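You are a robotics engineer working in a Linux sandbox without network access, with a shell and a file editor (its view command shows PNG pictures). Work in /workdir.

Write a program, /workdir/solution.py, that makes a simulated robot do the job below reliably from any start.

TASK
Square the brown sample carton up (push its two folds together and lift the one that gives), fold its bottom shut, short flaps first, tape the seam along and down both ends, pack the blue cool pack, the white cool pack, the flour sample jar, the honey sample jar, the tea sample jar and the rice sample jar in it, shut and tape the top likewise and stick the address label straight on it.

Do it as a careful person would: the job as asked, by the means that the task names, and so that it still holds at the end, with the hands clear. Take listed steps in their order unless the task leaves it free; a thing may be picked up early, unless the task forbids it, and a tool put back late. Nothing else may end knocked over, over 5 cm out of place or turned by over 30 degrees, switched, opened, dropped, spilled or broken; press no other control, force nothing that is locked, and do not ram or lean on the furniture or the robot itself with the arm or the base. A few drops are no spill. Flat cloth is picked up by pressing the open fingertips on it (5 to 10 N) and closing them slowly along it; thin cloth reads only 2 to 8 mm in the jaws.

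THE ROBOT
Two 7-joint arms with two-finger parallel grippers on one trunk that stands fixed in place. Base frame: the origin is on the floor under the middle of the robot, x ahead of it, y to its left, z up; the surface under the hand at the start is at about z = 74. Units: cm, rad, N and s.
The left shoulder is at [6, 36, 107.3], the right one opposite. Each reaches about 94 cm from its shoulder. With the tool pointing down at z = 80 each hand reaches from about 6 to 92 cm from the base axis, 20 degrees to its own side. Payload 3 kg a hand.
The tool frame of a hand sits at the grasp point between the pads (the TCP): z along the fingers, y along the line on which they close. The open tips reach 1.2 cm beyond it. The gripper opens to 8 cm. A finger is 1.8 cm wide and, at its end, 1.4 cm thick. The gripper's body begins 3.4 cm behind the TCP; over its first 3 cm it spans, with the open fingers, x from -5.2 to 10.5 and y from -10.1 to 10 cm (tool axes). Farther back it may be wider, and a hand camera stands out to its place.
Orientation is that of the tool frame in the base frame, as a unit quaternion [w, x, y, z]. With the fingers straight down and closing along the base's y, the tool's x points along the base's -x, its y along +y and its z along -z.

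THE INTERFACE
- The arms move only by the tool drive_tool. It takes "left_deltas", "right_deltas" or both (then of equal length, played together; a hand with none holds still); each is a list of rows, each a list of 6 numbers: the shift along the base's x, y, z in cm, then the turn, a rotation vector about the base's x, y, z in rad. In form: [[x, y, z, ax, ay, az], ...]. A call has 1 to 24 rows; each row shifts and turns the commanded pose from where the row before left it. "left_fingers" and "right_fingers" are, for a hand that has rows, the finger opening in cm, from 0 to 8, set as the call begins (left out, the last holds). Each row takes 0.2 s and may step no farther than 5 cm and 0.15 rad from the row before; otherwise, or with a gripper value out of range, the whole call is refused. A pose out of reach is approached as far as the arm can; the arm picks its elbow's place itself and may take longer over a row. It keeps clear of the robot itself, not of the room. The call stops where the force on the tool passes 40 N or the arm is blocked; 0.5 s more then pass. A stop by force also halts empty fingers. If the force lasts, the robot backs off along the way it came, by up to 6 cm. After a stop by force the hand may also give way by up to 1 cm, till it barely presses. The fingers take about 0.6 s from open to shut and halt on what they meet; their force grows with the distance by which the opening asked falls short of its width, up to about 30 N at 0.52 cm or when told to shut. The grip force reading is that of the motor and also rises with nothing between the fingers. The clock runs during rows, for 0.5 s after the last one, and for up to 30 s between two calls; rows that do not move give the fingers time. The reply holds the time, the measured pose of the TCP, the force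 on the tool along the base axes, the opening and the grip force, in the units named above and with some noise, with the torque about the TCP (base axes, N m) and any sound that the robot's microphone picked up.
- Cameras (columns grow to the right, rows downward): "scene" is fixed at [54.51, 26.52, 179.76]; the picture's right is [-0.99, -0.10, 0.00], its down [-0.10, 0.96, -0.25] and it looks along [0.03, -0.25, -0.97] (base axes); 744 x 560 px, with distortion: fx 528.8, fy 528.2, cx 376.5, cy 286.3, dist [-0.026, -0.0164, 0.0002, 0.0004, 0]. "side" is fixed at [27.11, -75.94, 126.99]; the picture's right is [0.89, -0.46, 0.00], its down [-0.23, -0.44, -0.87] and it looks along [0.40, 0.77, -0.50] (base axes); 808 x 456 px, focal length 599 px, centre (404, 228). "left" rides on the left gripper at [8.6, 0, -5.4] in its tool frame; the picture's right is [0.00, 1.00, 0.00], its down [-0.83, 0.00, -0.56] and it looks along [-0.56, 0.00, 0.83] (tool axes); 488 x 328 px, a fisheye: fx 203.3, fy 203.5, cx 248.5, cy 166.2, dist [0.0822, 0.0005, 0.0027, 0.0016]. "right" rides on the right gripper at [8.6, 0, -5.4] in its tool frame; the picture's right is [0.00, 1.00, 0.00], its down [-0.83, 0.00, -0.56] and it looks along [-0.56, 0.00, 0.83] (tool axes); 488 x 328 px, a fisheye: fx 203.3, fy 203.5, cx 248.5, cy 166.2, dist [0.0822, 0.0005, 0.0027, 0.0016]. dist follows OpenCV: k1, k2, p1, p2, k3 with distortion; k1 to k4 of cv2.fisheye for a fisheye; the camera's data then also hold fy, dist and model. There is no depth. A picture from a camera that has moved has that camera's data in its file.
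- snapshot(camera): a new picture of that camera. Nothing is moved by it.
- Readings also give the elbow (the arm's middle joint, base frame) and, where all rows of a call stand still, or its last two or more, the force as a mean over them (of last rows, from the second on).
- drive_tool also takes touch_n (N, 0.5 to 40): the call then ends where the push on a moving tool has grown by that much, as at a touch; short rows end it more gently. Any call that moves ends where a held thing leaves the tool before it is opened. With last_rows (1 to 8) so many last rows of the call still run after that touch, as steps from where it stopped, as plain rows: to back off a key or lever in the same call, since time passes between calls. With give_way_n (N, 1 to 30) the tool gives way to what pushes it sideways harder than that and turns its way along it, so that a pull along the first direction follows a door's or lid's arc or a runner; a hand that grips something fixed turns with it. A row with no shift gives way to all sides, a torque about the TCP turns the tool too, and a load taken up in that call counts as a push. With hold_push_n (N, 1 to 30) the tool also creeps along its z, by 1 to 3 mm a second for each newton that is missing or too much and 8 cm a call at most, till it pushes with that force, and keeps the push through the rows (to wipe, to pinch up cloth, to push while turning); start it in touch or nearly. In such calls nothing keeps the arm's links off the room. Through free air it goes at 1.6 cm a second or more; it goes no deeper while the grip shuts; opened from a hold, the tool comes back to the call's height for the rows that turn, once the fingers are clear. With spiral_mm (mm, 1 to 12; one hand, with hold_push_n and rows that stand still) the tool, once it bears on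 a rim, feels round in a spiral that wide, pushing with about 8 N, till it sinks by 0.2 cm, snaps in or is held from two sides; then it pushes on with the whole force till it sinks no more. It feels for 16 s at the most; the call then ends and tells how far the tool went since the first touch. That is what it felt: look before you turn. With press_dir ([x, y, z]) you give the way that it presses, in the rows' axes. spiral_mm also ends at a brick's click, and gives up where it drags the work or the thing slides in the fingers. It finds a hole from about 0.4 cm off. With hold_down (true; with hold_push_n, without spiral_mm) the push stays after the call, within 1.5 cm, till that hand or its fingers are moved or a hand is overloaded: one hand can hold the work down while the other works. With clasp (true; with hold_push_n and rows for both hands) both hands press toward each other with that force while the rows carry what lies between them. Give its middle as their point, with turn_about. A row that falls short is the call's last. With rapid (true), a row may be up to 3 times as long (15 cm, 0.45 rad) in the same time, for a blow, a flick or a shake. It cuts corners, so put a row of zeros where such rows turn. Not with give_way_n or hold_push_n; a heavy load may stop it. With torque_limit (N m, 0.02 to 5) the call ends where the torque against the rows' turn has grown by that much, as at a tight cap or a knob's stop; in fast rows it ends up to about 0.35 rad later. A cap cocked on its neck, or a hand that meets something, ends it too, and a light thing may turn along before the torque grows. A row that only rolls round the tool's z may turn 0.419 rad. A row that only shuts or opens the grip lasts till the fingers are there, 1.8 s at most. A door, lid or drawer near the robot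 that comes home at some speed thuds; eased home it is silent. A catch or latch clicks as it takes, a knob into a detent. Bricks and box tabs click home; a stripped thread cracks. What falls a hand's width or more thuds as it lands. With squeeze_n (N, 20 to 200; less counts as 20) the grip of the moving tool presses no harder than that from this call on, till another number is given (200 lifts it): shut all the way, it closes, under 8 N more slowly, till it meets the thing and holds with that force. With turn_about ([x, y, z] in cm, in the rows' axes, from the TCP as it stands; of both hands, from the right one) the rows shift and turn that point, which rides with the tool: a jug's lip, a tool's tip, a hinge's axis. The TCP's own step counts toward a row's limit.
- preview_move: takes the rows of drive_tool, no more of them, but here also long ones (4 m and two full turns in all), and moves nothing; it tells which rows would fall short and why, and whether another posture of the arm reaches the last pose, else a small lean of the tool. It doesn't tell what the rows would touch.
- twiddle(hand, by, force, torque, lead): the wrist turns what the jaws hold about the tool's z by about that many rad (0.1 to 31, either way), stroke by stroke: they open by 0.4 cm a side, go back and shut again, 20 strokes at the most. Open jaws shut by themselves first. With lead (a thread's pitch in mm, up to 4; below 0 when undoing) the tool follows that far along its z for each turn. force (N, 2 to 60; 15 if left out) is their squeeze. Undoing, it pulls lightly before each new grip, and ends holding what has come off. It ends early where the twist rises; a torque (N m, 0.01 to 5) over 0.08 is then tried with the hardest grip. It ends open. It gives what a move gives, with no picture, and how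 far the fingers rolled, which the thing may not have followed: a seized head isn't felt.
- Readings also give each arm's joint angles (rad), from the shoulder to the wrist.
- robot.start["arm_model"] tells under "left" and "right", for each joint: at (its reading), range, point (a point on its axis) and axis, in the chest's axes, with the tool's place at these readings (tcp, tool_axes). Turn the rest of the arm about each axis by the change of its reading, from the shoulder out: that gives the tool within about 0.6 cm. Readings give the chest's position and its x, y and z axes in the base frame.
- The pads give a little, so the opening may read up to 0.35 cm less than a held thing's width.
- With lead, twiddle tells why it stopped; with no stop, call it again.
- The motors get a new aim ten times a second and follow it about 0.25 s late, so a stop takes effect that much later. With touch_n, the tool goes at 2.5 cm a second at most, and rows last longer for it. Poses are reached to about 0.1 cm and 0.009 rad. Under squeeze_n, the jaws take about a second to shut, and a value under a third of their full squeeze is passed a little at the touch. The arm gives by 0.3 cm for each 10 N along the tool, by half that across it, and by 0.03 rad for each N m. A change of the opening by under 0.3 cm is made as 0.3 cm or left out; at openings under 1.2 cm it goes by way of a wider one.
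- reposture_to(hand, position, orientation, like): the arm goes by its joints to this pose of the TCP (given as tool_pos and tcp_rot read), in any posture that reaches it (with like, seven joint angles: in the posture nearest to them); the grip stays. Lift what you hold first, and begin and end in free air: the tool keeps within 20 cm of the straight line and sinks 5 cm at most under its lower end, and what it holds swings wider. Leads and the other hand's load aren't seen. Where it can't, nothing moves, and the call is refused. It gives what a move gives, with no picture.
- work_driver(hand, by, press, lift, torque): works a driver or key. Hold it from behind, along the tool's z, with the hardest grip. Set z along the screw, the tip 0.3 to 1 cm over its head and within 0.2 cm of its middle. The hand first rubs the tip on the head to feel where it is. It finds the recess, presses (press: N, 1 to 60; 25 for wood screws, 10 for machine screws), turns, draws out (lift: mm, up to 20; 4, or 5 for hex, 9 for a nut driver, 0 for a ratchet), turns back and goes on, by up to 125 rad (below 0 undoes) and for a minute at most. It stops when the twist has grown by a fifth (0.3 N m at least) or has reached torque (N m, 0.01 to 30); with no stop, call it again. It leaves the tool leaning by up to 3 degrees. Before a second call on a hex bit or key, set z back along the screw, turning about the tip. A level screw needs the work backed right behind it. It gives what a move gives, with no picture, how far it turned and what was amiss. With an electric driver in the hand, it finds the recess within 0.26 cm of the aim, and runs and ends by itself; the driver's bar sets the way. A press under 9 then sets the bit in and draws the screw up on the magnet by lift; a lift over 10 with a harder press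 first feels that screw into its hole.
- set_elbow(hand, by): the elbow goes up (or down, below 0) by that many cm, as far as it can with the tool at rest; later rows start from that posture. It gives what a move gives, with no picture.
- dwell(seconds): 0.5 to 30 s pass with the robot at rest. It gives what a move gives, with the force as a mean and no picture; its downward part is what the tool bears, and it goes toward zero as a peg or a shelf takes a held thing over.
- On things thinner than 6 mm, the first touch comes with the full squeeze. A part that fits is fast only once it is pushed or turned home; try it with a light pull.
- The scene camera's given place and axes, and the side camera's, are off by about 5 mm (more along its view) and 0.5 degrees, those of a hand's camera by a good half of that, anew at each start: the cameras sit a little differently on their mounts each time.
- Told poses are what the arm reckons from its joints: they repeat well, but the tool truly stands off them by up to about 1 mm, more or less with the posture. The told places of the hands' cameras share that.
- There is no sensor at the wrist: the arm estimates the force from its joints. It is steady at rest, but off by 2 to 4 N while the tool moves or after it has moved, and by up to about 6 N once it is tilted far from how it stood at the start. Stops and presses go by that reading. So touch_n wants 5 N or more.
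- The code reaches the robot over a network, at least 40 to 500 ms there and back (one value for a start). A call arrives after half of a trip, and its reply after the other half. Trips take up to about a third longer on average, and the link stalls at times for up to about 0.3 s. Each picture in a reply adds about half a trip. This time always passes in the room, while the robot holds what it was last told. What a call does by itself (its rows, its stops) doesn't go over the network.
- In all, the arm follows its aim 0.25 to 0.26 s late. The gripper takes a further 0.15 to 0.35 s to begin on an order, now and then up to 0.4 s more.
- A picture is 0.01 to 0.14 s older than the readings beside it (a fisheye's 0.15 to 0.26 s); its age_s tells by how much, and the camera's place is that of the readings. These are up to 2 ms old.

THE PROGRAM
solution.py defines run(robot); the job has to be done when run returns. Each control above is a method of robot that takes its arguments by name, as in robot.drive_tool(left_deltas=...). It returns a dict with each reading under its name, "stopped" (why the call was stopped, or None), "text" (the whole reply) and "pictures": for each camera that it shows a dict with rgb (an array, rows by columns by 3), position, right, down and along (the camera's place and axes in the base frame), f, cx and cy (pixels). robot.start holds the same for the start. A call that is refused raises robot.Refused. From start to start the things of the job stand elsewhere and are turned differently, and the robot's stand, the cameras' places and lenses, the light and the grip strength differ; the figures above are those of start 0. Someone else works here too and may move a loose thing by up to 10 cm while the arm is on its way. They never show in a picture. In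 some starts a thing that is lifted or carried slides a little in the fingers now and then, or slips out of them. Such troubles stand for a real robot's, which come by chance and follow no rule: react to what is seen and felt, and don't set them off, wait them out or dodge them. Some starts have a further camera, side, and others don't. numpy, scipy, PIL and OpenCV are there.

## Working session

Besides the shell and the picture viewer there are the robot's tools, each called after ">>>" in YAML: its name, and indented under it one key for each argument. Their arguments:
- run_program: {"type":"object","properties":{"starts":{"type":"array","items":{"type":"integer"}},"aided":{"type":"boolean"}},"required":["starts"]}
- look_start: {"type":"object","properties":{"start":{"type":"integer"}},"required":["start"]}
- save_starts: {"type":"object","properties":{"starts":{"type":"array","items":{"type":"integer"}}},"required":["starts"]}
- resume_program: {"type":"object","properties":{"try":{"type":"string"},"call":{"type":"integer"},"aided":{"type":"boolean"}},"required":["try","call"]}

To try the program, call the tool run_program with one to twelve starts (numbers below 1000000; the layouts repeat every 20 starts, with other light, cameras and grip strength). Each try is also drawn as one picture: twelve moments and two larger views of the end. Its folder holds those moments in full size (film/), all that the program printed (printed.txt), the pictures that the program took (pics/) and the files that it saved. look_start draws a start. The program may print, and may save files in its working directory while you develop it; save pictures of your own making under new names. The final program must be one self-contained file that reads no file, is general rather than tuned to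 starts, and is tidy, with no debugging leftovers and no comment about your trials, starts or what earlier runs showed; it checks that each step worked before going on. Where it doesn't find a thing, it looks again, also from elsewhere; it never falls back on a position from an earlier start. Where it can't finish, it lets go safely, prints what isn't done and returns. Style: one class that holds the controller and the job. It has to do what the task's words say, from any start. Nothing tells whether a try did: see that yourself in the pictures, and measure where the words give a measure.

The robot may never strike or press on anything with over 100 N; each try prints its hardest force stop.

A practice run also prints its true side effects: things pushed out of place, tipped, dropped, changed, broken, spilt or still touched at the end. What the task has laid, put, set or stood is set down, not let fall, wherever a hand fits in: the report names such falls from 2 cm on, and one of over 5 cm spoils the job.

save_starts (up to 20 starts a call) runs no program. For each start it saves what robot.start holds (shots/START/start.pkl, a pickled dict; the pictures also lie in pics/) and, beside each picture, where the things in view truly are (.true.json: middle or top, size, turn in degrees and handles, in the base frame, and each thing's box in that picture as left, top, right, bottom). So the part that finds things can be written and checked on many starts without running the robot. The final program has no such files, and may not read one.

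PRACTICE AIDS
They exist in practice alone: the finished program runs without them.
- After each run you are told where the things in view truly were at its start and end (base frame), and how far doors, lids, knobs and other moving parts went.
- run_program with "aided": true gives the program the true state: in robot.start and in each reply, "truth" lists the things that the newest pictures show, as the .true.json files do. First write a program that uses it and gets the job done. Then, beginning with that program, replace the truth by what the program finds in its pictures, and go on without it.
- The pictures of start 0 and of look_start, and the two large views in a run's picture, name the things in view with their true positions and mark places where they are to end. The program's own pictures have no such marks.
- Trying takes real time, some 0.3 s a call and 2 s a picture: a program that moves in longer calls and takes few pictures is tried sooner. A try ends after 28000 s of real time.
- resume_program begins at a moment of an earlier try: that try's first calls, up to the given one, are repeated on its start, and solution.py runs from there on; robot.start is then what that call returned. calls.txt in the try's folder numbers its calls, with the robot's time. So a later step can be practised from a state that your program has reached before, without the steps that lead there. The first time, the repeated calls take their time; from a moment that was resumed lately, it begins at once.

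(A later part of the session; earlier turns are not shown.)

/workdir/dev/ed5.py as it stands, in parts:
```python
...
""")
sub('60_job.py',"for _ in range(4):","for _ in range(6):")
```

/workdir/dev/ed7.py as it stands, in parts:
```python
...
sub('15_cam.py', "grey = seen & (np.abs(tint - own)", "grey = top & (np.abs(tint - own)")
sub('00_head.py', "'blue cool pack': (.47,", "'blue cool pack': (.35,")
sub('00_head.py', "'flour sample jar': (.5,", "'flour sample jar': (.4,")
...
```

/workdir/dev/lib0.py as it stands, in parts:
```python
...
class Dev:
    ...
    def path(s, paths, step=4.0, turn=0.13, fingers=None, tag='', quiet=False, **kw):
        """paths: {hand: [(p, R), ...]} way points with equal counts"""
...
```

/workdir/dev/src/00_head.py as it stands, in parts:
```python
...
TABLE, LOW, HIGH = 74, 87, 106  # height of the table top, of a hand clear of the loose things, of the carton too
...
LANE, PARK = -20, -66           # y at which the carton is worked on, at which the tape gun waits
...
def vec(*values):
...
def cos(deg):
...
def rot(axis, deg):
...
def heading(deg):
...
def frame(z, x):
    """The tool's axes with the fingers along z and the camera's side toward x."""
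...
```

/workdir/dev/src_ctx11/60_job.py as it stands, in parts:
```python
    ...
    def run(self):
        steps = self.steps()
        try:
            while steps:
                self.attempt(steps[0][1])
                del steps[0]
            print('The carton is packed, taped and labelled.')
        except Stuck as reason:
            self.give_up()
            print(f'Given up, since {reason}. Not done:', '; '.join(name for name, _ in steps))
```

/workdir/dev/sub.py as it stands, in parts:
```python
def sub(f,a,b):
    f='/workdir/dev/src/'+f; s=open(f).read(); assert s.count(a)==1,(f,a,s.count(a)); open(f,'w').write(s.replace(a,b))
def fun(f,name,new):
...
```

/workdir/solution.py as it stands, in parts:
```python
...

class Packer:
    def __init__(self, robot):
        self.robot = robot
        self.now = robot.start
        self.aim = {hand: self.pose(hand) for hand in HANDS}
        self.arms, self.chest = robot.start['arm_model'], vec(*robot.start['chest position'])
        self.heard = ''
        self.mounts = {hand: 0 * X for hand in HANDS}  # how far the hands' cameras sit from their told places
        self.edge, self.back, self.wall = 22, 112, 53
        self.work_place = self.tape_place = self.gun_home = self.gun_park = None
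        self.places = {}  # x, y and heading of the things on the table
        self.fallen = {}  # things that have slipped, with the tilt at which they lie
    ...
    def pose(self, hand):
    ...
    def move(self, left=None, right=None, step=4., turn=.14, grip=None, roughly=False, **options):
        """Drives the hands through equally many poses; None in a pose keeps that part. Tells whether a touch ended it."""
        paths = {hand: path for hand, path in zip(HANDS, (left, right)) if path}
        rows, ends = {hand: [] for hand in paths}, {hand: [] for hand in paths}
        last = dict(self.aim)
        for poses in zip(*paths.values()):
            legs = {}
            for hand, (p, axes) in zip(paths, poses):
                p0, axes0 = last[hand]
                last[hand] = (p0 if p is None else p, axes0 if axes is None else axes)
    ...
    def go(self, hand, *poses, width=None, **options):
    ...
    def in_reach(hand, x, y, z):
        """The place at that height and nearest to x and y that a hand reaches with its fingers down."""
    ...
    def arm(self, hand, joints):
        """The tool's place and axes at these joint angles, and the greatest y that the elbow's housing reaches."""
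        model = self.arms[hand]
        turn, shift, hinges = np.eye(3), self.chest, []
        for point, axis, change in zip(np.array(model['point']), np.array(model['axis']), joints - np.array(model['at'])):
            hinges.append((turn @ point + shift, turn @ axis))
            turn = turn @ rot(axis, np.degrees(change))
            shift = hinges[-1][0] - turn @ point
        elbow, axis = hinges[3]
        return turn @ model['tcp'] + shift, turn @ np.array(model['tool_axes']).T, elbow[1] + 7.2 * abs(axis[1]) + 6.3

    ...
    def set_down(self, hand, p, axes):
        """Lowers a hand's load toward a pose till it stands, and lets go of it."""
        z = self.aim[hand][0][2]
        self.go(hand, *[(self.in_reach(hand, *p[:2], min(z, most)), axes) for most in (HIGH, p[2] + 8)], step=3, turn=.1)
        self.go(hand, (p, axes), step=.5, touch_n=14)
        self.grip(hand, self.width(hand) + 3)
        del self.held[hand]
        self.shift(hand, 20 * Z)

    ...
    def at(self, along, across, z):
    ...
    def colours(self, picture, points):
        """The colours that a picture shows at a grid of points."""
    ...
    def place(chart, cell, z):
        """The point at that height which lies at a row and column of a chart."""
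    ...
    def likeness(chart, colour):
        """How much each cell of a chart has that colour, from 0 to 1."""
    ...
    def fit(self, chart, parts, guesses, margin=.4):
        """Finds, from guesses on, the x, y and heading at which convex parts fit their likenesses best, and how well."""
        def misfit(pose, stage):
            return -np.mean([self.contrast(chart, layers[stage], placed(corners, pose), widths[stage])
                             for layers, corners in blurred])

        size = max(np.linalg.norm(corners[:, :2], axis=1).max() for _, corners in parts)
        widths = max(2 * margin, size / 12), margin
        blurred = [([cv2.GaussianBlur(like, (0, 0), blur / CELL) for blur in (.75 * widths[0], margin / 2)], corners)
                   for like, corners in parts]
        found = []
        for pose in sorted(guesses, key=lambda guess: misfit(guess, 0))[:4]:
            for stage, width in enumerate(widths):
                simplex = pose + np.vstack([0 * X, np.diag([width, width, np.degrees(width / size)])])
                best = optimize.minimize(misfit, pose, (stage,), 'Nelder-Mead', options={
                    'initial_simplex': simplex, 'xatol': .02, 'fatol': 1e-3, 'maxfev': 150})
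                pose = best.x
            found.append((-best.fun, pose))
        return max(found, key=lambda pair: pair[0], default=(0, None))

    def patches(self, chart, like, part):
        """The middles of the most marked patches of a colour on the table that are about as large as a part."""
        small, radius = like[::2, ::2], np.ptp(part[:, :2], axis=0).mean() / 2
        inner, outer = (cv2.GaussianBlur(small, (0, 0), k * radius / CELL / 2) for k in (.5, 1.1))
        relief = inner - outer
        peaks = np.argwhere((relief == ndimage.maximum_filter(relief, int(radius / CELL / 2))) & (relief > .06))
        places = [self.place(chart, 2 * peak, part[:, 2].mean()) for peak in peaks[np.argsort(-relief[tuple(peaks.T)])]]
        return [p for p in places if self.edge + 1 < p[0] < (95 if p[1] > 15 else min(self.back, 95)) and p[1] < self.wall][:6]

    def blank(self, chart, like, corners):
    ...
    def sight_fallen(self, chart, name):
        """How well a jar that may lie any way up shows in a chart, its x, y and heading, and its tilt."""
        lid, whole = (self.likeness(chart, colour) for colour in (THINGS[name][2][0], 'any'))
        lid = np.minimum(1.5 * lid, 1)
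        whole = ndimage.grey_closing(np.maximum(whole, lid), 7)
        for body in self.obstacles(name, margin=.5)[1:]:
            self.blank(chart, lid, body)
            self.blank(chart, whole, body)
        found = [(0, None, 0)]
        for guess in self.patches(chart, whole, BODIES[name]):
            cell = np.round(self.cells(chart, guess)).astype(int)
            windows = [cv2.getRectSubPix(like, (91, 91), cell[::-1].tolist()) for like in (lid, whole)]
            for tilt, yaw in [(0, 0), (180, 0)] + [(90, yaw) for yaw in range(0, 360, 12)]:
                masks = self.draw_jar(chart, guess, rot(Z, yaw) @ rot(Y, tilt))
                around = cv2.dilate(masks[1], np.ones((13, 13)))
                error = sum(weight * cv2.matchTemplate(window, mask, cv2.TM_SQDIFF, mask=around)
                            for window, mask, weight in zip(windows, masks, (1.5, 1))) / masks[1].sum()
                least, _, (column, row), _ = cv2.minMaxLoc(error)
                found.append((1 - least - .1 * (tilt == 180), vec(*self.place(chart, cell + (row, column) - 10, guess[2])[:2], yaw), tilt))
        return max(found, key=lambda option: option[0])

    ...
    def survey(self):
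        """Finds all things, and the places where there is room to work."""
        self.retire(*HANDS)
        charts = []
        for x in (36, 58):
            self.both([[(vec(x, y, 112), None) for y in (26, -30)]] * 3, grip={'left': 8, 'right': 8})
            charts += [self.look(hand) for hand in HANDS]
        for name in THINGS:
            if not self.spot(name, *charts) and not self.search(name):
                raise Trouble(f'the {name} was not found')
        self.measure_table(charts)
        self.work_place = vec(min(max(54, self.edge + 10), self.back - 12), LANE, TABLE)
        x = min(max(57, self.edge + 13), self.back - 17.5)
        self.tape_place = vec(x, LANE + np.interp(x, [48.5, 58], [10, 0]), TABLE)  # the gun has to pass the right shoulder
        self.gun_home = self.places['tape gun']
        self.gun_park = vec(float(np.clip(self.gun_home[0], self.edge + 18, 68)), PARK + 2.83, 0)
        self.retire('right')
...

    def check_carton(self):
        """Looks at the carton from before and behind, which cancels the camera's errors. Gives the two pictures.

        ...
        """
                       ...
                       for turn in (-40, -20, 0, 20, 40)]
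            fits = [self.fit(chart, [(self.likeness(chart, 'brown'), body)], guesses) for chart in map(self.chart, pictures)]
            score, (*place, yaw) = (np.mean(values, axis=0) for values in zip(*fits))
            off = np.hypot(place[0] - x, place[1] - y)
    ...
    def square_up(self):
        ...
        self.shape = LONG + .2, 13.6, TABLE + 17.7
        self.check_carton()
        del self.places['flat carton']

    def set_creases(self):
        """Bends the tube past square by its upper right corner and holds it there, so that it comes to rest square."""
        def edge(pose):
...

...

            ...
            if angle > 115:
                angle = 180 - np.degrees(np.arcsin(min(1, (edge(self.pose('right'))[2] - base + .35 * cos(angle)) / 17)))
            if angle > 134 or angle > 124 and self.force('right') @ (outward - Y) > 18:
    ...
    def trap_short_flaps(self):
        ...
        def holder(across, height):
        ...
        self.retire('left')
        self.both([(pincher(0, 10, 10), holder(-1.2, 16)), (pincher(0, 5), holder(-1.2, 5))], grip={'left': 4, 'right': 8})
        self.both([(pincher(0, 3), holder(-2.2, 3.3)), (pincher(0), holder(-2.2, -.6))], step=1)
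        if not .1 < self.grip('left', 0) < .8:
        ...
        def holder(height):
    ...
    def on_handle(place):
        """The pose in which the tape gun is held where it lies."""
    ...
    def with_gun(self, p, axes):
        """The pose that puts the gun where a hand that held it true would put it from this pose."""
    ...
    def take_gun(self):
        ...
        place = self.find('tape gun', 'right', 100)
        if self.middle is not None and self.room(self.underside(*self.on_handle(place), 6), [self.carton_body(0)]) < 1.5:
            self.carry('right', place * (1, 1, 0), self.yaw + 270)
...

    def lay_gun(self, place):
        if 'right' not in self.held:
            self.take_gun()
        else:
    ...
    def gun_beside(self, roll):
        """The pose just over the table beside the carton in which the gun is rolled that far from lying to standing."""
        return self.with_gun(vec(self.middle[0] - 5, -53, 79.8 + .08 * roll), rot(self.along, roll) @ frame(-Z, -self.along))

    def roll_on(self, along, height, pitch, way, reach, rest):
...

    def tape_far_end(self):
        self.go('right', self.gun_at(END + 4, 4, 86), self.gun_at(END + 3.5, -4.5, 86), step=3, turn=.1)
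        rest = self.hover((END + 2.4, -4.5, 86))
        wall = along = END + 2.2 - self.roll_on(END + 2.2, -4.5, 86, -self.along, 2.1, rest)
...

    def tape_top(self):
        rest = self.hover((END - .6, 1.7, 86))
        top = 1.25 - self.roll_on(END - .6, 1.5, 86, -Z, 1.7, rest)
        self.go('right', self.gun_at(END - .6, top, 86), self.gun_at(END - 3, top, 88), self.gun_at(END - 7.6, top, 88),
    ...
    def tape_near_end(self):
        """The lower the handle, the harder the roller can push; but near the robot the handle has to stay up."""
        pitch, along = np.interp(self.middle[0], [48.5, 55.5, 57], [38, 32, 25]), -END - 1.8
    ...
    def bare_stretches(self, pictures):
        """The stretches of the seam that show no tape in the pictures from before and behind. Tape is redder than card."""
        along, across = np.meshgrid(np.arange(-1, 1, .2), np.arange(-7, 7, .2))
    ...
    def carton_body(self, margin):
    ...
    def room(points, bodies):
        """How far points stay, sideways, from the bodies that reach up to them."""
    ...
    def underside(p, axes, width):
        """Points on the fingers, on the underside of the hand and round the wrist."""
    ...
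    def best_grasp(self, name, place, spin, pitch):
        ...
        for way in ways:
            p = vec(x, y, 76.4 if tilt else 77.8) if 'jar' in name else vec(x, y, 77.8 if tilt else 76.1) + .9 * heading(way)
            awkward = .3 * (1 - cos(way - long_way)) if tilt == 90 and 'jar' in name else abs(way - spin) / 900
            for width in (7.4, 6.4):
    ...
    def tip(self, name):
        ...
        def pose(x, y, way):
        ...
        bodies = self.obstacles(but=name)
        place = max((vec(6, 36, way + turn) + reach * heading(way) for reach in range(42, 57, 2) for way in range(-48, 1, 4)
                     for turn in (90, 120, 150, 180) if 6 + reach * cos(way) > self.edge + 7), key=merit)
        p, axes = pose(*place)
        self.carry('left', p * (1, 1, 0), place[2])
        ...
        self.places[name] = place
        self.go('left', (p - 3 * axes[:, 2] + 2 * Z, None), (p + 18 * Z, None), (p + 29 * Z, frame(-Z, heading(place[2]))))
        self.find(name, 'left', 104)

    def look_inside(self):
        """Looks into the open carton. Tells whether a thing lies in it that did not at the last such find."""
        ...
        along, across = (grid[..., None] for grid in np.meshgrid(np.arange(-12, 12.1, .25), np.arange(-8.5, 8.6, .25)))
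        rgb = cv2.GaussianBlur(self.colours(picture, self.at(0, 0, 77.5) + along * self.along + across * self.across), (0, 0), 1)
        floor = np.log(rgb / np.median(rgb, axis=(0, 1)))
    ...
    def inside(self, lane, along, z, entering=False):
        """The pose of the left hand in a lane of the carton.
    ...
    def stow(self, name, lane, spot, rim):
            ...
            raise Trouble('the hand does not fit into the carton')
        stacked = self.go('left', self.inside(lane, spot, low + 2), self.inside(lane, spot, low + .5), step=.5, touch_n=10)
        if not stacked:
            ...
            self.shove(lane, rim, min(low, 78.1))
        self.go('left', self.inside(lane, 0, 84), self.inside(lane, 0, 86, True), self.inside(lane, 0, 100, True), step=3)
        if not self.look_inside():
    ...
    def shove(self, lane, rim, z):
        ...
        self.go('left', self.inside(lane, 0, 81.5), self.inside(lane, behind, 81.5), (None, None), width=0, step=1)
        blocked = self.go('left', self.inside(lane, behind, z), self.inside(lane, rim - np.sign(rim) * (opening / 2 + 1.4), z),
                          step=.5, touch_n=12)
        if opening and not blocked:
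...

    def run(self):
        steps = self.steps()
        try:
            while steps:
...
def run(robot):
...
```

```bash
cd /workdir/dev; cp -r src src_ctx12; cat sub.py; cat > /tmp/ed10.py <<'EOF'
import sys; sys.path.insert(0, '/workdir/dev')
from sub import sub
S='/workdir/dev/src/'
import os; os.chdir('/workdir/dev')
def s(f,a,b):
    p=[x for x in os.listdir(S) if x.startswith(f)][0]
    t=open(S+p).read(); assert t.count(a)==1,(f,a,t.count(a)); open(S+p,'w').write(t.replace(a,b))
s('00','''class Packer:
    def __init__''','''class Packer:
    """Controls the two arms and does the job."""

    def __init__''') if 'class Packer' in open(S+'00_head.py').read() else s('10','''class Packer:
    def __init__''','''class Packer:
    """Controls the two arms and does the job."""

    def __init__''')
s('10','"""Drives the hands through equally many poses; None in a pose keeps that part. Tells whether a touch ended it."""',
 '"""Drives the hands through equally many poses (None keeps that part). Tells whether a touch ended it."""')
s('10','''        for point, axis, change in zip(np.array(model['point']), np.array(model['axis']), joints - np.array(model['at'])):''',
'''        for point, axis, change in zip(np.array(model['point']), np.array(model['axis']), joints - vec(*model['at'])):''')
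s('10','''        z = self.aim[hand][0][2]
        self.go(hand, *[(self.in_reach(hand, *p[:2], min(z, most)), axes) for most in (HIGH, p[2] + 8)], step=3, turn=.1)''',
'''        heights = [min(self.aim[hand][0][2], most) for most in (HIGH, p[2] + 8)]
        self.go(hand, *[(self.in_reach(hand, *p[:2], z), axes) for z in heights], step=3, turn=.1)''')
s('17','"""Finds, from guesses on, the x, y and heading at which convex parts fit their likenesses best, and how well."""',
 '"""How well convex parts fit their likenesses at best, and at which x, y and heading near the guesses."""')
s('17','''        return [p for p in places if self.edge + 1 < p[0] < (95 if p[1] > 15 else min(self.back, 95)) and p[1] < self.wall][:6]''',
'''        return [p for p in places
                if self.edge + 1 < p[0] < (95 if p[1] > 15 else min(self.back, 95)) and p[1] < self.wall][:6]''')
s('17','''                found.append((1 - least - .1 * (tilt == 180), vec(*self.place(chart, cell + (row, column) - 10, guess[2])[:2], yaw), tilt))''',
'''                x, y, _ = self.place(chart, cell + (row, column) - 10, guess[2])
                found.append((1 - least - .1 * (tilt == 180), vec(x, y, yaw), tilt))''')
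s('17','''        self.tape_place = vec(x, LANE + np.interp(x, [48.5, 58], [10, 0]), TABLE)  # the gun has to pass the right shoulder''',
'''        aside = np.interp(x, [48.5, 58], [10, 0])  # the gun has to pass the right shoulder
        self.tape_place = vec(x, LANE + aside, TABLE)''')
s('17','''            fits = [self.fit(chart, [(self.likeness(chart, 'brown'), body)], guesses) for chart in map(self.chart, pictures)]''',
'''            fits = [self.fit(chart, [(self.likeness(chart, 'brown'), body)], guesses)
                    for chart in map(self.chart, pictures)]''')
s('30','''                angle = 180 - np.degrees(np.arcsin(min(1, (edge(self.pose('right'))[2] - base + .35 * cos(angle)) / 17)))''',
'''                height = edge(self.pose('right'))[2] - base + .35 * cos(angle)
                angle = 180 - np.degrees(np.arcsin(min(1, height / 17)))''')
s('30','''holder(-1.2, 5))], grip={'left': 4, 'right': 8})''','''holder(-1.2, 5))],
                  grip={'left': 4, 'right': 8})''')
s('30','''        if self.middle is not None and self.room(self.underside(*self.on_handle(place), 6), [self.carton_body(0)]) < 1.5:''',
'''        hand = self.underside(*self.on_handle(place), 6)
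        if self.middle is not None and self.room(hand, [self.carton_body(0)]) < 1.5:''')
s('30','''        return self.with_gun(vec(self.middle[0] - 5, -53, 79.8 + .08 * roll), rot(self.along, roll) @ frame(-Z, -self.along))''',
'''        return self.with_gun(vec(self.middle[0] - 5, -53, 79.8 + .08 * roll),
                             rot(self.along, roll) @ frame(-Z, -self.along))''')
s('30','"""The stretches of the seam that show no tape in the pictures from before and behind. Tape is redder than card."""',
 '"""The stretches of the seam that show no tape, which is redder than card, from before and from behind."""')
s('30','''    def lay_gun(self, place):
''','''    def lay_gun(self, place):
        """Lays the tape gun on its side at a place; it is fetched first, if the hand is empty."""
''')
s('30','''    def tape_top(self):
''','''    def tape_top(self):
        """Rolls along the seam, with the handle sinking on the way."""
''')
s('30','''    def tape_far_end(self):
''','''    def tape_far_end(self):
        """Presses the tape's free end on the far wall and rolls up to the edge."""
''')
s('30','''        """The lower the handle, the harder the roller can push; but near the robot the handle has to stay up."""''',
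'''        """Rolls down the near wall and tips the gun till its blade cuts.

        The lower the handle, the harder the roller can push; but near the robot the handle has to stay up.
        """''')
s('40','''            p = vec(x, y, 76.4 if tilt else 77.8) if 'jar' in name else vec(x, y, 77.8 if tilt else 76.1) + .9 * heading(way)
''','''            if 'jar' in name:
                p = vec(x, y, 76.4 if tilt else 77.8)
            else:
                p = vec(x, y, 77.8 if tilt else 76.1) + .9 * heading(way)
''')
s('40','''        place = max((vec(6, 36, way + turn) + reach * heading(way) for reach in range(42, 57, 2) for way in range(-48, 1, 4)
                     for turn in (90, 120, 150, 180) if 6 + reach * cos(way) > self.edge + 7), key=merit)''',
'''        place = max((vec(6, 36, way + turn) + reach * heading(way) for reach in range(42, 57, 2)
                     for way in range(-48, 1, 4) for turn in (90, 120, 150, 180)
                     if 6 + reach * cos(way) > self.edge + 7), key=merit)''')
s('40','''        self.go('left', (p - 3 * axes[:, 2] + 2 * Z, None), (p + 18 * Z, None), (p + 29 * Z, frame(-Z, heading(place[2]))))''',
'''        self.go('left', (p - 3 * axes[:, 2] + 2 * Z, None), (p + 18 * Z, None),
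                (p + 29 * Z, frame(-Z, heading(place[2]))))''')
s('40','''        rgb = cv2.GaussianBlur(self.colours(picture, self.at(0, 0, 77.5) + along * self.along + across * self.across), (0, 0), 1)''',
'''        points = self.at(0, 0, 77.5) + along * self.along + across * self.across
        rgb = cv2.GaussianBlur(self.colours(picture, points), (0, 0), 1)''')
s('40','''        stacked = self.go('left', self.inside(lane, spot, low + 2), self.inside(lane, spot, low + .5), step=.5, touch_n=10)''',
'''        stacked = self.go('left', *[self.inside(lane, spot, low + up) for up in (2, .5)], step=.5, touch_n=10)''')
s('40','''        self.go('left', self.inside(lane, 0, 84), self.inside(lane, 0, 86, True), self.inside(lane, 0, 100, True), step=3)''',
'''        self.go('left', self.inside(lane, 0, 84), *[self.inside(lane, 0, z, True) for z in (86, 100)], step=3)''')
s('40','''        blocked = self.go('left', self.inside(lane, behind, z), self.inside(lane, rim - np.sign(rim) * (opening / 2 + 1.4), z),
                          step=.5, touch_n=12)''',
'''        ahead = rim - np.sign(rim) * (opening / 2 + 1.4)
        blocked = self.go('left', self.inside(lane, behind, z), self.inside(lane, ahead, z), step=.5, touch_n=12)''')
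s('40','''        self.check_carton()
        self.look_inside()
''','''        self.check_carton()
        self.look_inside()

''')
s('60','''    def run(self):
''','''    def run(self):
        """Does the steps one by one, and tells what is left if one of them cannot be done."""
''')
EOF
python3 /tmp/ed10.py && ./b final && awk 'length>120{print FNR": "$0}' ../solution.py; python3 -m pyflakes ../solution.py 2>&1 | head; wc -l ../solution.py; grep -n -B2 -A1 '^    # ----' ../solution.py | head -60
```

```text
def sub(f,a,b):
    f='/workdir/dev/src/'+f; s=open(f).read(); assert s.count(a)==1,(f,a,s.count(a)); open(f,'w').write(s.replace(a,b))
def fun(f,name,new):
    """replace a whole method"""
    import re
    f='/workdir/dev/src/'+f; s=open(f).read()
    m=re.search(r'(    @\w+\n)?    def '+name+r'\(.*?(?=\n    (def |@|# ---)|\Z)',s,re.S); assert m,name
    new=new.strip('\n'); open(f,'w').write(s[:m.start()]+(new+'\n' if new else '')+s[m.end()+(0 if new else 1):])
python3.13: No module named pyflakes
1561 ../solution.py
132-        self.gun_taken, self.gun_turn, self.gun_sunk, self.gun_reach = None, np.eye(3), 0, 0
133-
134:    # ------------------------------------------------------------------ moving and feeling
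135-
--
328-        self.retire(*HANDS)
329-
330:    # ------------------------------------------------------------------ the carton's frame
331-
--
343-        return vec(*self.middle[:2], z) + along * self.along + across * self.across
344-
345:    # ------------------------------------------------------------------ seeing
346-
--
651-                    return pictures
652-        raise Trouble('the carton is not seen as it should stand')
653:    # ------------------------------------------------------------------ squaring up and turning over
654-
--
844-        self.go('right', holding(16))
845-
846:    # ------------------------------------------------------------------ folding
847-
--
957-            raise Trouble('the long flaps do not lie flat')
958-
959:    # ------------------------------------------------------------------ taping
960-
--
1165-                return
1166-        raise Stuck('no tape is seen on ' + ' and '.join(bare))
1167:    # ------------------------------------------------------------------ packing
1168-
--
1406-        self.look_inside()
1407-
1408:    # ------------------------------------------------------------------ labelling
1409-
--
1500-            raise Stuck('the label is askew')
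1501-
1502:    # ------------------------------------------------------------------ the job
1503-
```

```bash
cd /workdir/dev; echo >> src/17_fit.py; echo >> src/30_work.py; python3 - <<'EOF'
import sys; sys.path.insert(0,'/workdir/dev')
from sub import sub
sub('60_job.py',"        except Stuck as reason:\n","        except Exception as reason:  # whatever ends the job, the hands have to let go\n")
EOF
./b final; grep -n -B2 -A1 '^    # ----' ../solution.py | sed -n 15,35p; grep -n 'note' ../solution.py | head; tail -25 ../solution.py; cp ../solution.py /workdir/dev/final_a.py
```

```text
--
652-        raise Trouble('the carton is not seen as it should stand')
653-
654:    # ------------------------------------------------------------------ squaring up and turning over
655-
--
845-        self.go('right', holding(16))
846-
847:    # ------------------------------------------------------------------ folding
848-
--
958-            raise Trouble('the long flaps do not lie flat')
959-
960:    # ------------------------------------------------------------------ taping
961-
--
1167-        raise Stuck('no tape is seen on ' + ' and '.join(bare))
1168-
1169:    # ------------------------------------------------------------------ packing
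1170-
--

    def give_up(self):
        """Lets go, and puts the tape gun back if there is room for it."""
        with suppress(Stuck):
            self.attempt(self.let_go)
            if self.gun_home is not None and np.linalg.norm((self.places['tape gun'] - self.gun_home)[:2]) > 2:
                if self.room(placed(GUN, self.gun_home), self.obstacles(but='tape gun')) > 1:
                    self.attempt(self.lay_gun, self.gun_home)
                    self.attempt(self.retire, 'right')

    def run(self):
        """Does the steps one by one, and tells what is left if one of them cannot be done."""
        steps = self.steps()
        try:
            while steps:
                self.attempt(steps[0][1])
                del steps[0]
            print('The carton is packed, taped and labelled.')
        except Exception as reason:  # whatever ends the job, the hands have to let go
            self.give_up()
            print(f'Given up, since {reason}. Not done:', '; '.join(name for name, _ in steps))


def run(robot):
    Packer(robot).run()
```

>>> run_program:
  starts: [140,141,142,143,144,145,146,147,148,149,150,151]

```text
start 140: the program ran to its end; ended at 1828 s after 1110 calls; force stops 0; side effects: none; picture: runs/072_start140/film.png
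truly, at the start (base frame, cm): brown sample carton middle [64.1, -9.6, 74.2], turned -91.0 degrees; blue cool pack middle [56.9, 22.4, 75.2], turned 174.0 degrees; brown sample carton inside top [59.6, -9.5, 82.8], turned -91.0 degrees; white cool pack middle [66.5, 29.7, 75.2], turned -96.0 degrees; flour sample jar middle [47.8, 0.6, 76.0], turned 0.0 degrees; honey sample jar middle [60.6, 39.3, 76.0], turned -96.0 degrees; tea sample jar middle [63.7, 9.2, 76.0], turned -168.0 degrees; rice sample jar middle [65.0, 20.2, 76.0], turned 169.0 degrees; address label middle [79.0, 12.3, 81.5], turned -68.0 degrees; brown sample carton back wall middle [63.9, -26.5, 75.2], turned to 178.0 degrees (shut 90.0, open 0.0); brown sample carton back bottom flap middle [54.5, -26.4, 75.2], turned to 0.0 degrees (shut 90.0, open 0.0); brown sample carton right wall middle [63.9, -30.1, 74.5], turned to 2.0 degrees (shut 90.0, open 0.0); brown sample carton back top flap middle [73.3, -26.6, 75.2], turned to 0.0 degrees (shut 90.0, open 0.0); brown sample carton right bottom flap middle [54.9, -30.0, 74.5], turned to -0.0 degrees (shut 90.0, open 0.0); brown sample carton right top flap middle [72.8, -30.2, 74.5], turned to -0.0 degrees (shut 90.0, open 0.0); brown sample carton left wall middle [64.1, -6.0, 74.9], turned to 2.0 degrees (shut 90.0, open 0.0)
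truly, at the end (base frame, cm): brown sample carton middle [55.3, -12.2, 79.2], turned 20.0 degrees; blue cool pack middle [68.7, -20.5, 75.9], turned 18.0 degrees; brown sample carton inside top [58.3, -20.3, 74.8], turned 20.0 degrees; white cool pack middle [51.0, -26.1, 75.9], turned -160.0 degrees; flour sample jar middle [66.3, -13.4, 76.8], turned 170.0 degrees; honey sample jar middle [61.8, -14.8, 76.8], turned -167.0 degrees; tea sample jar middle [55.8, -16.7, 76.4], turned 124.0 degrees; rice sample jar middle [59.3, -22.5, 76.4], turned 104.0 degrees; address label middle [79.0, 12.3, 81.5], turned -68.0 degrees; brown sample carton left top flap middle [51.2, -22.8, 83.9], turned to 89.9 degrees (shut 90.0, open 0.0); brown sample carton back top flap middle [60.4, -24.2, 84.3], turned to 90.1 degrees (shut 90.0, open 0.0); brown sample carton left wall middle [47.2, -24.4, 79.2], turned to 88.0 degrees (shut 90.0, open 0.0); brown sample carton back wall middle [61.9, -28.3, 79.2], turned to 92.0 degrees (shut 90.0, open 0.0); brown sample carton front top flap middle [56.8, -16.2, 84.3], turned to 90.2 degrees (shut 90.0, open 0.0); brown sample carton left bottom flap middle [51.2, -22.8, 74.5], turned to 89.8 degrees (shut 90.0, open 0.0); brown sample carton right top flap middle [66.0, -17.6, 83.9], turned to 89.9 degrees (shut 90.0, open 0.0)
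truly, parts that move: brown sample carton back wall turns from 90 (shut) to 0 (open) degrees: 178 at the start, 47.4 to 178 on the way, 92 at the end; brown sample carton back bottom flap turns from 90 (shut) to 0 (open) degrees: 0 at the start, -0.3 to 90.3 on the way, 90 at the end; brown sample carton right wall turns from 90 (shut) to 0 (open) degrees: 2 at the start, 2 to 132.6 on the way, 88 at the end; brown sample carton back top flap turns from 90 (shut) to 0 (open) degrees: 0 at the start, -7.4 to 90.3 on the way, 90.1 at the end; brown sample carton right bottom flap turns from 90 (shut) to 0 (open) degrees: -0 at the start, -0 to 147.6 on the way, 89.8 at the end; brown sample carton right top flap turns from 90 (shut) to 0 (open) degrees: -0 at the start, -1.5 to 115.7 on the way, 89.9 at the end; brown sample carton left wall turns from 90 (shut) to 0 (open) degrees: 2 at the start, 2 to 132.6 on the way, 88 at the end; brown sample carton front bottom flap turns from 90 (shut) to 0 (open) degrees: 0 at the start, 0 to 90.3 on the way, 90 at the end
Mishap: the label was not found
Mishap: the label was not found
Mishap: the label was not found
Mishap: the label was not found
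Mishap: the label was not found
Mishap: the label was not found
Given up, since the label was not found. Not done: lay the label on; press the label on straight

start 141: the program ran to its end; ended at 1641 s after 808 calls; force stops 0; side effects: none; picture: runs/072_start141/film.png
truly, at the start (base frame, cm): brown sample carton middle [51.8, -9.5, 74.2], turned -62.0 degrees; blue cool pack middle [36.6, 25.6, 75.2], turned -78.0 degrees; brown sample carton inside top [47.9, -11.6, 82.8], turned -62.0 degrees; white cool pack middle [62.6, 28.0, 75.2], turned 106.0 degrees; flour sample jar middle [38.1, 9.5, 76.0], turned -96.0 degrees; honey sample jar middle [49.8, 10.3, 76.0], turned -83.0 degrees; tea sample jar middle [47.4, 18.6, 76.0], turned 71.0 degrees; rice sample jar middle [49.5, 37.9, 76.0], turned 170.0 degrees; address label middle [63.0, 12.1, 81.5], turned -98.0 degrees; brown sample carton back top flap middle [68.2, -20.0, 75.2], turned to 0.0 degrees (shut 90.0, open 0.0); leaflet middle [86.7, -7.1, 87.3], turned -84.0 degrees; brown sample carton right top flap middle [69.5, -23.3, 74.5], turned to -0.0 degrees (shut 90.0, open 0.0); brown sample carton back wall middle [59.9, -24.4, 75.2], turned to 178.0 degrees (shut 90.0, open 0.0); brown sample carton right wall middle [61.6, -27.6, 74.5], turned to 2.0 degrees (shut 90.0, open 0.0); brown sample carton front top flap middle [60.1, -5.0, 74.2], turned to 0.0 degrees (shut 90.0, open 0.0); brown sample carton left top flap middle [58.1, -2.1, 74.9], turned to 0.0 degrees (shut 90.0, open 0.0)
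truly, at the end (base frame, cm): brown sample carton middle [53.6, -11.2, 79.2], turned 21.0 degrees; blue cool pack middle [66.9, -19.0, 75.9], turned -160.0 degrees; brown sample carton inside top [56.7, -19.3, 74.8], turned 21.0 degrees; white cool pack middle [49.5, -25.3, 75.9], turned 21.0 degrees; flour sample jar middle [64.3, -11.9, 76.8], turned -167.0 degrees; honey sample jar middle [59.9, -13.4, 76.8], turned -134.0 degrees; tea sample jar middle [54.2, -15.9, 76.4], turned -3.0 degrees; rice sample jar middle [57.6, -21.4, 76.4], turned 103.0 degrees; address label middle [55.9, -14.9, 84.5], turned -71.0 degrees; red tape gun middle [57.5, -55.7, 76.9], turned 17.0 degrees; brown sample carton left top flap middle [49.5, -21.8, 83.9], turned to 89.8 degrees (shut 90.0, open 0.0); brown sample carton back top flap middle [58.8, -23.2, 84.3], turned to 89.8 degrees (shut 90.0, open 0.0); brown sample carton back wall middle [60.3, -27.2, 79.2], turned to 92.0 degrees (shut 90.0, open 0.0); brown sample carton left wall middle [45.6, -23.5, 79.2], turned to 88.0 degrees (shut 90.0, open 0.0); label feeder middle [65.6, 11.7, 77.7], turned -98.0 degrees; brown sample carton front top flap middle [55.2, -15.2, 84.3], turned to 90.1 degrees (shut 90.0, open 0.0)
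truly, parts that move: brown sample carton back top flap turns from 90 (shut) to 0 (open) degrees: 0 at the start, -6.9 to 90.3 on the way, 89.8 at the end; brown sample carton right top flap turns from 90 (shut) to 0 (open) degrees: -0 at the start, -1.5 to 117.3 on the way, 89.8 at the end; brown sample carton back wall turns from 90 (shut) to 0 (open) degrees: 178 at the start, 47.1 to 178 on the way, 92 at the end; brown sample carton right wall turns from 90 (shut) to 0 (open) degrees: 2 at the start, 2 to 132.9 on the way, 88 at the end; brown sample carton front top flap turns from 90 (shut) to 0 (open) degrees: 0 at the start, -0.6 to 90.3 on the way, 90.1 at the end; brown sample carton left top flap turns from 90 (shut) to 0 (open) degrees: 0 at the start, -1.5 to 115.6 on the way, 89.8 at the end; brown sample carton right bottom flap turns from 90 (shut) to 0 (open) degrees: -0 at the start, -0 to 145.9 on the way, 89.7 at the end; brown sample carton back bottom flap turns from 90 (shut) to 0 (open) degrees: 0 at the start, -0.3 to 90.3 on the way, 90 at the end
Mishap: the tape gun has turned in the fingers
Mishap: the tape gun has slipped
Mishap: it found no way there; nothing moved
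Mishap: it found no way there; nothing moved
Mishap: there is nothing to slide under the fingers
Mishap: the tape gun has slipped
The carton is packed, taped and labelled.

start 142: the program ran to its end; ended at 1200 s after 605 calls; force stops 0; side effects: none; picture: runs/072_start142/film.png
truly, at the start (base frame, cm): brown sample carton middle [52.5, -5.7, 74.2], turned -88.0 degrees; blue cool pack middle [50.2, 21.9, 75.2], turned -26.0 degrees; brown sample carton inside top [48.0, -5.8, 82.8], turned -88.0 degrees; white cool pack middle [68.3, 32.2, 75.2], turned 154.0 degrees; flour sample jar middle [43.7, 13.0, 76.0], turned -93.0 degrees; honey sample jar middle [52.4, 36.8, 76.0], turned -82.0 degrees; tea sample jar middle [78.6, 5.1, 76.0], turned -75.0 degrees; rice sample jar middle [61.1, 12.6, 76.0], turned 64.0 degrees; address label middle [75.0, 18.3, 81.5], turned -89.0 degrees; brown sample carton back wall middle [53.1, -22.6, 75.2], turned to 178.0 degrees (shut 90.0, open 0.0); brown sample carton front top flap middle [61.8, -5.3, 74.2], turned to 0.0 degrees (shut 90.0, open 0.0); brown sample carton left wall middle [52.3, -2.2, 74.9], turned to 2.0 degrees (shut 90.0, open 0.0); brown sample carton back top flap middle [62.4, -22.3, 75.2], turned to 0.0 degrees (shut 90.0, open 0.0); brown sample carton left top flap middle [61.3, -1.8, 74.9], turned to 0.0 degrees (shut 90.0, open 0.0); brown sample carton right wall middle [53.2, -26.2, 74.5], turned to 2.0 degrees (shut 90.0, open 0.0); brown sample carton right top flap middle [62.2, -25.8, 74.5], turned to -0.0 degrees (shut 90.0, open 0.0)
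truly, at the end (base frame, cm): brown sample carton middle [54.1, -11.1, 79.2], turned 20.0 degrees; blue cool pack middle [67.3, -19.5, 75.9], turned -162.0 degrees; brown sample carton inside top [57.1, -19.2, 74.8], turned 20.0 degrees; white cool pack middle [49.6, -25.0, 75.9], turned -160.0 degrees; flour sample jar middle [64.9, -12.1, 76.8], turned -161.0 degrees; honey sample jar middle [60.4, -13.6, 76.8], turned -151.0 degrees; tea sample jar middle [54.6, -15.8, 76.4], turned 143.0 degrees; rice sample jar middle [58.0, -21.6, 76.4], turned -8.0 degrees; address label middle [55.5, -15.1, 84.5], turned -70.0 degrees; brown sample carton left top flap middle [49.9, -21.7, 83.9], turned to 89.8 degrees (shut 90.0, open 0.0); brown sample carton back top flap middle [59.0, -23.2, 84.3], turned to 89.8 degrees (shut 90.0, open 0.0); red tape gun middle [64.2, -54.6, 76.9], turned -4.0 degrees; brown sample carton back wall middle [60.5, -27.2, 79.2], turned to 91.6 degrees (shut 90.0, open 0.0); brown sample carton left wall middle [45.9, -23.3, 79.2], turned to 88.4 degrees (shut 90.0, open 0.0); brown sample carton front top flap middle [55.6, -15.1, 84.3], turned to 90.1 degrees (shut 90.0, open 0.0); brown sample carton left bottom flap middle [49.9, -21.7, 74.5], turned to 89.7 degrees (shut 90.0, open 0.0)
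truly, parts that move: brown sample carton back wall turns from 90 (shut) to 0 (open) degrees: 178 at the start, 47.8 to 178 on the way, 91.6 at the end; brown sample carton front top flap turns from 90 (shut) to 0 (open) degrees: 0 at the start, -0.8 to 90.3 on the way, 90.1 at the end; brown sample carton left wall turns from 90 (shut) to 0 (open) degrees: 2 at the start, 2 to 132.2 on the way, 88.4 at the end; brown sample carton back top flap turns from 90 (shut) to 0 (open) degrees: 0 at the start, -6.4 to 90.3 on the way, 89.8 at the end; brown sample carton left top flap turns from 90 (shut) to 0 (open) degrees: 0 at the start, -1.5 to 117.9 on the way, 89.8 at the end; brown sample carton right wall turns from 90 (shut) to 0 (open) degrees: 2 at the start, 2 to 132.2 on the way, 88.4 at the end; brown sample carton right top flap turns from 90 (shut) to 0 (open) degrees: -0 at the start, -1.1 to 115.6 on the way, 89.8 at the end; brown sample carton back bottom flap turns from 90 (shut) to 0 (open) degrees: 0 at the start, -0.4 to 90.3 on the way, 90 at the end
The carton is packed, taped and labelled.

start 143: the program ran to its end; ended at 1202 s after 607 calls; force stops 0; side effects: none; picture: runs/072_start143/film.png
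truly, at the start (base frame, cm): brown sample carton middle [51.5, -12.4, 74.2], turned -85.0 degrees; blue cool pack middle [37.8, 26.5, 75.2], turned -98.0 degrees; brown sample carton inside top [47.0, -12.7, 82.8], turned -85.0 degrees; white cool pack middle [56.4, 29.9, 75.2], turned -107.0 degrees; flour sample jar middle [41.9, 7.2, 76.0], turned -113.0 degrees; honey sample jar middle [41.5, 15.2, 76.0], turned 114.0 degrees; tea sample jar middle [50.7, 9.7, 76.0], turned -150.0 degrees; rice sample jar middle [37.1, 36.2, 76.0], turned 87.0 degrees; address label middle [61.5, 14.2, 81.5], turned -95.0 degrees; brown sample carton front top flap middle [60.8, -11.6, 74.2], turned to 0.0 degrees (shut 90.0, open 0.0); brown sample carton back top flap middle [62.2, -28.5, 75.2], turned to 0.0 degrees (shut 90.0, open 0.0); brown sample carton left top flap middle [60.2, -8.1, 74.9], turned to 0.0 degrees (shut 90.0, open 0.0); brown sample carton back wall middle [52.9, -29.3, 75.2], turned to 178.0 degrees (shut 90.0, open 0.0); brown sample carton left wall middle [51.2, -8.9, 74.9], turned to 2.0 degrees (shut 90.0, open 0.0); label feeder middle [64.1, 14.0, 77.7], turned -95.0 degrees; brown sample carton right wall middle [53.2, -32.8, 74.5], turned to 2.0 degrees (shut 90.0, open 0.0)
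truly, at the end (base frame, cm): brown sample carton middle [53.9, -11.1, 79.2], turned 21.0 degrees; blue cool pack middle [67.0, -19.6, 75.9], turned -166.0 degrees; brown sample carton inside top [57.0, -19.2, 74.8], turned 21.0 degrees; white cool pack middle [49.8, -25.6, 75.9], turned -155.0 degrees; flour sample jar middle [64.6, -12.1, 76.8], turned -150.0 degrees; honey sample jar middle [60.2, -13.6, 76.8], turned 49.0 degrees; tea sample jar middle [54.4, -16.0, 76.4], turned 139.0 degrees; rice sample jar middle [57.8, -21.7, 76.4], turned 18.0 degrees; address label middle [55.6, -14.9, 84.5], turned -70.0 degrees; red tape gun middle [58.8, -50.5, 76.9], turned 35.0 degrees; brown sample carton left top flap middle [49.8, -21.9, 83.9], turned to 89.8 degrees (shut 90.0, open 0.0); brown sample carton back top flap middle [58.9, -23.2, 84.3], turned to 89.8 degrees (shut 90.0, open 0.0); label feeder middle [64.1, 14.0, 77.7], turned -95.0 degrees; brown sample carton back wall middle [60.4, -27.2, 79.2], turned to 91.3 degrees (shut 90.0, open 0.0); brown sample carton left wall middle [45.8, -23.5, 79.2], turned to 88.7 degrees (shut 90.0, open 0.0); brown sample carton front top flap middle [55.5, -15.2, 84.3], turned to 90.1 degrees (shut 90.0, open 0.0)
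truly, parts that move: brown sample carton front top flap turns from 90 (shut) to 0 (open) degrees: 0 at the start, -0.3 to 90.3 on the way, 90.1 at the end; brown sample carton back top flap turns from 90 (shut) to 0 (open) degrees: 0 at the start, -6.5 to 90.3 on the way, 89.8 at the end; brown sample carton left top flap turns from 90 (shut) to 0 (open) degrees: 0 at the start, -1.5 to 116.3 on the way, 89.8 at the end; brown sample carton back wall turns from 90 (shut) to 0 (open) degrees: 178 at the start, 47.3 to 178 on the way, 91.3 at the end; brown sample carton left wall turns from 90 (shut) to 0 (open) degrees: 2 at the start, 2 to 132.7 on the way, 88.7 at the end; brown sample carton right wall turns from 90 (shut) to 0 (open) degrees: 2 at the start, 2 to 132.7 on the way, 88.7 at the end; brown sample carton right bottom flap turns from 90 (shut) to 0 (open) degrees: -0 at the start, -0 to 147.1 on the way, 89.7 at the end; brown sample carton back bottom flap turns from 90 (shut) to 0 (open) degrees: 0 at the start, -0.3 to 90.3 on the way, 90 at the end
The carton is packed, taped and labelled.

start 144: the program ran to its end; ended at 1557 s after 640 calls; force stops 0; side effects: none; picture: runs/072_start144/film.png
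truly, at the start (base frame, cm): brown sample carton middle [60.2, -4.5, 74.2], turned -111.0 degrees; blue cool pack middle [44.9, 25.4, 75.2], turned 62.0 degrees; brown sample carton inside top [56.0, -2.9, 82.8], turned -111.0 degrees; white cool pack middle [58.5, 39.0, 75.2], turned 32.0 degrees; flour sample jar middle [43.5, 8.2, 76.0], turned 131.0 degrees; honey sample jar middle [42.5, 41.1, 76.0], turned -32.0 degrees; tea sample jar middle [54.7, 15.8, 76.0], turned -158.0 degrees; rice sample jar middle [57.2, 25.0, 76.0], turned -60.0 degrees; address label middle [70.1, 21.8, 81.5], turned -89.0 degrees; brown sample carton left bottom flap middle [53.1, 2.0, 74.9], turned to 0.0 degrees (shut 90.0, open 0.0); brown sample carton front bottom flap middle [51.5, -1.1, 74.2], turned to 0.0 degrees (shut 90.0, open 0.0); brown sample carton left wall middle [61.5, -1.3, 74.9], turned to 2.0 degrees (shut 90.0, open 0.0); brown sample carton back bottom flap middle [45.3, -17.0, 75.2], turned to 0.0 degrees (shut 90.0, open 0.0); brown sample carton left top flap middle [69.9, -4.5, 74.9], turned to 0.0 degrees (shut 90.0, open 0.0); brown sample carton back wall middle [54.1, -20.4, 75.2], turned to 178.0 degrees (shut 90.0, open 0.0); brown sample carton front top flap middle [68.9, -7.9, 74.2], turned to 0.0 degrees (shut 90.0, open 0.0)
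truly, at the end (base frame, cm): brown sample carton middle [53.5, -10.4, 79.2], turned 21.0 degrees; blue cool pack middle [66.5, -18.5, 75.9], turned 18.0 degrees; brown sample carton inside top [56.5, -18.6, 74.8], turned 21.0 degrees; white cool pack middle [49.0, -24.7, 75.9], turned 21.0 degrees; flour sample jar middle [64.0, -11.1, 76.8], turned 65.0 degrees; honey sample jar middle [59.7, -12.8, 76.8], turned -99.0 degrees; tea sample jar middle [54.0, -15.1, 76.4], turned 135.0 degrees; rice sample jar middle [57.4, -20.8, 76.4], turned -81.0 degrees; address label middle [55.4, -14.4, 84.5], turned -70.0 degrees; brown sample carton left top flap middle [49.2, -21.3, 83.9], turned to 89.8 degrees (shut 90.0, open 0.0); brown sample carton back top flap middle [58.2, -22.6, 84.3], turned to 89.7 degrees (shut 90.0, open 0.0); brown sample carton back wall middle [59.7, -26.7, 79.2], turned to 90.3 degrees (shut 90.0, open 0.0); red tape gun middle [67.1, -49.3, 76.9], turned 20.0 degrees; brown sample carton left wall middle [45.2, -22.9, 79.2], turned to 89.7 degrees (shut 90.0, open 0.0); label feeder middle [72.7, 21.9, 77.7], turned -89.0 degrees; brown sample carton front top flap middle [55.0, -14.5, 84.3], turned to 90.1 degrees (shut 90.0, open 0.0)
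truly, parts that move: brown sample carton left bottom flap turns from 90 (shut) to 0 (open) degrees: 0 at the start, 0 to 145 on the way, 89.7 at the end; brown sample carton front bottom flap turns from 90 (shut) to 0 (open) degrees: 0 at the start, 0 to 90.3 on the way, 90 at the end; brown sample carton left wall turns from 90 (shut) to 0 (open) degrees: 2 at the start, 2 to 135 on the way, 89.7 at the end; brown sample carton back bottom flap turns from 90 (shut) to 0 (open) degrees: 0 at the start, 0 to 90.3 on the way, 90 at the end; brown sample carton left top flap turns from 90 (shut) to 0 (open) degrees: 0 at the start, -1.5 to 115.6 on the way, 89.8 at the end; brown sample carton back wall turns from 90 (shut) to 0 (open) degrees: 178 at the start, 45 to 178 on the way, 90.3 at the end; brown sample carton front top flap turns from 90 (shut) to 0 (open) degrees: 0 at the start, -0.8 to 90.3 on the way, 90.1 at the end; brown sample carton right wall turns from 90 (shut) to 0 (open) degrees: 2 at the start, 2 to 135 on the way, 89.7 at the end
The carton is packed, taped and labelled.

start 145: the program ran to its end; ended at 1438 s after 634 calls; force stops 0; side effects: none; picture: runs/072_start145/film.png
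truly, at the start (base frame, cm): brown sample carton middle [62.2, -9.3, 74.2], turned -99.0 degrees; blue cool pack middle [43.1, 29.0, 75.2], turned 154.0 degrees; brown sample carton inside top [57.8, -8.6, 82.8], turned -99.0 degrees; white cool pack middle [59.5, 38.8, 75.2], turned 142.0 degrees; flour sample jar middle [43.6, 9.7, 76.0], turned -117.0 degrees; honey sample jar middle [73.2, 26.4, 76.0], turned -91.0 degrees; tea sample jar middle [51.5, 10.1, 76.0], turned 105.0 degrees; rice sample jar middle [60.0, 23.6, 76.0], turned -81.0 degrees; address label middle [67.8, 15.6, 81.5], turned -90.0 degrees; brown sample carton left bottom flap middle [53.9, -4.4, 74.9], turned to 0.0 degrees (shut 90.0, open 0.0); brown sample carton front bottom flap middle [52.9, -7.8, 74.2], turned to 0.0 degrees (shut 90.0, open 0.0); brown sample carton left wall middle [62.8, -5.8, 74.9], turned to 2.0 degrees (shut 90.0, open 0.0); brown sample carton back bottom flap middle [50.2, -24.6, 75.2], turned to 0.0 degrees (shut 90.0, open 0.0); label feeder middle [70.4, 15.6, 77.7], turned -90.0 degrees; brown sample carton right bottom flap middle [50.1, -28.1, 74.5], turned to -0.0 degrees (shut 90.0, open 0.0); brown sample carton back wall middle [59.5, -26.1, 75.2], turned to 178.0 degrees (shut 90.0, open 0.0)
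truly, at the end (base frame, cm): brown sample carton middle [54.2, -11.0, 79.2], turned 20.0 degrees; blue cool pack middle [67.0, -19.7, 75.9], turned 11.0 degrees; brown sample carton inside top [57.2, -19.1, 74.8], turned 20.0 degrees; white cool pack middle [49.9, -25.6, 75.9], turned 24.0 degrees; flour sample jar middle [65.0, -12.0, 76.8], turned 171.0 degrees; tea sample jar middle [54.6, -15.8, 76.4], turned 34.0 degrees; rice sample jar middle [57.9, -21.6, 76.4], turned 53.0 degrees; address label middle [55.4, -15.3, 84.5], turned -70.0 degrees; red tape gun middle [53.6, -56.9, 76.9], turned 7.0 degrees; brown sample carton left top flap middle [49.9, -21.7, 83.9], turned to 89.8 degrees (shut 90.0, open 0.0); brown sample carton back top flap middle [59.0, -23.1, 84.3], turned to 89.7 degrees (shut 90.0, open 0.0); brown sample carton back wall middle [60.5, -27.2, 79.2], turned to 91.0 degrees (shut 90.0, open 0.0); brown sample carton left wall middle [45.9, -23.3, 79.2], turned to 89.0 degrees (shut 90.0, open 0.0); label feeder middle [70.4, 15.6, 77.7], turned -90.0 degrees; brown sample carton front top flap middle [55.7, -15.0, 84.3], turned to 90.1 degrees (shut 90.0, open 0.0); brown sample carton left bottom flap middle [49.9, -21.7, 74.5], turned to 89.7 degrees (shut 90.0, open 0.0)
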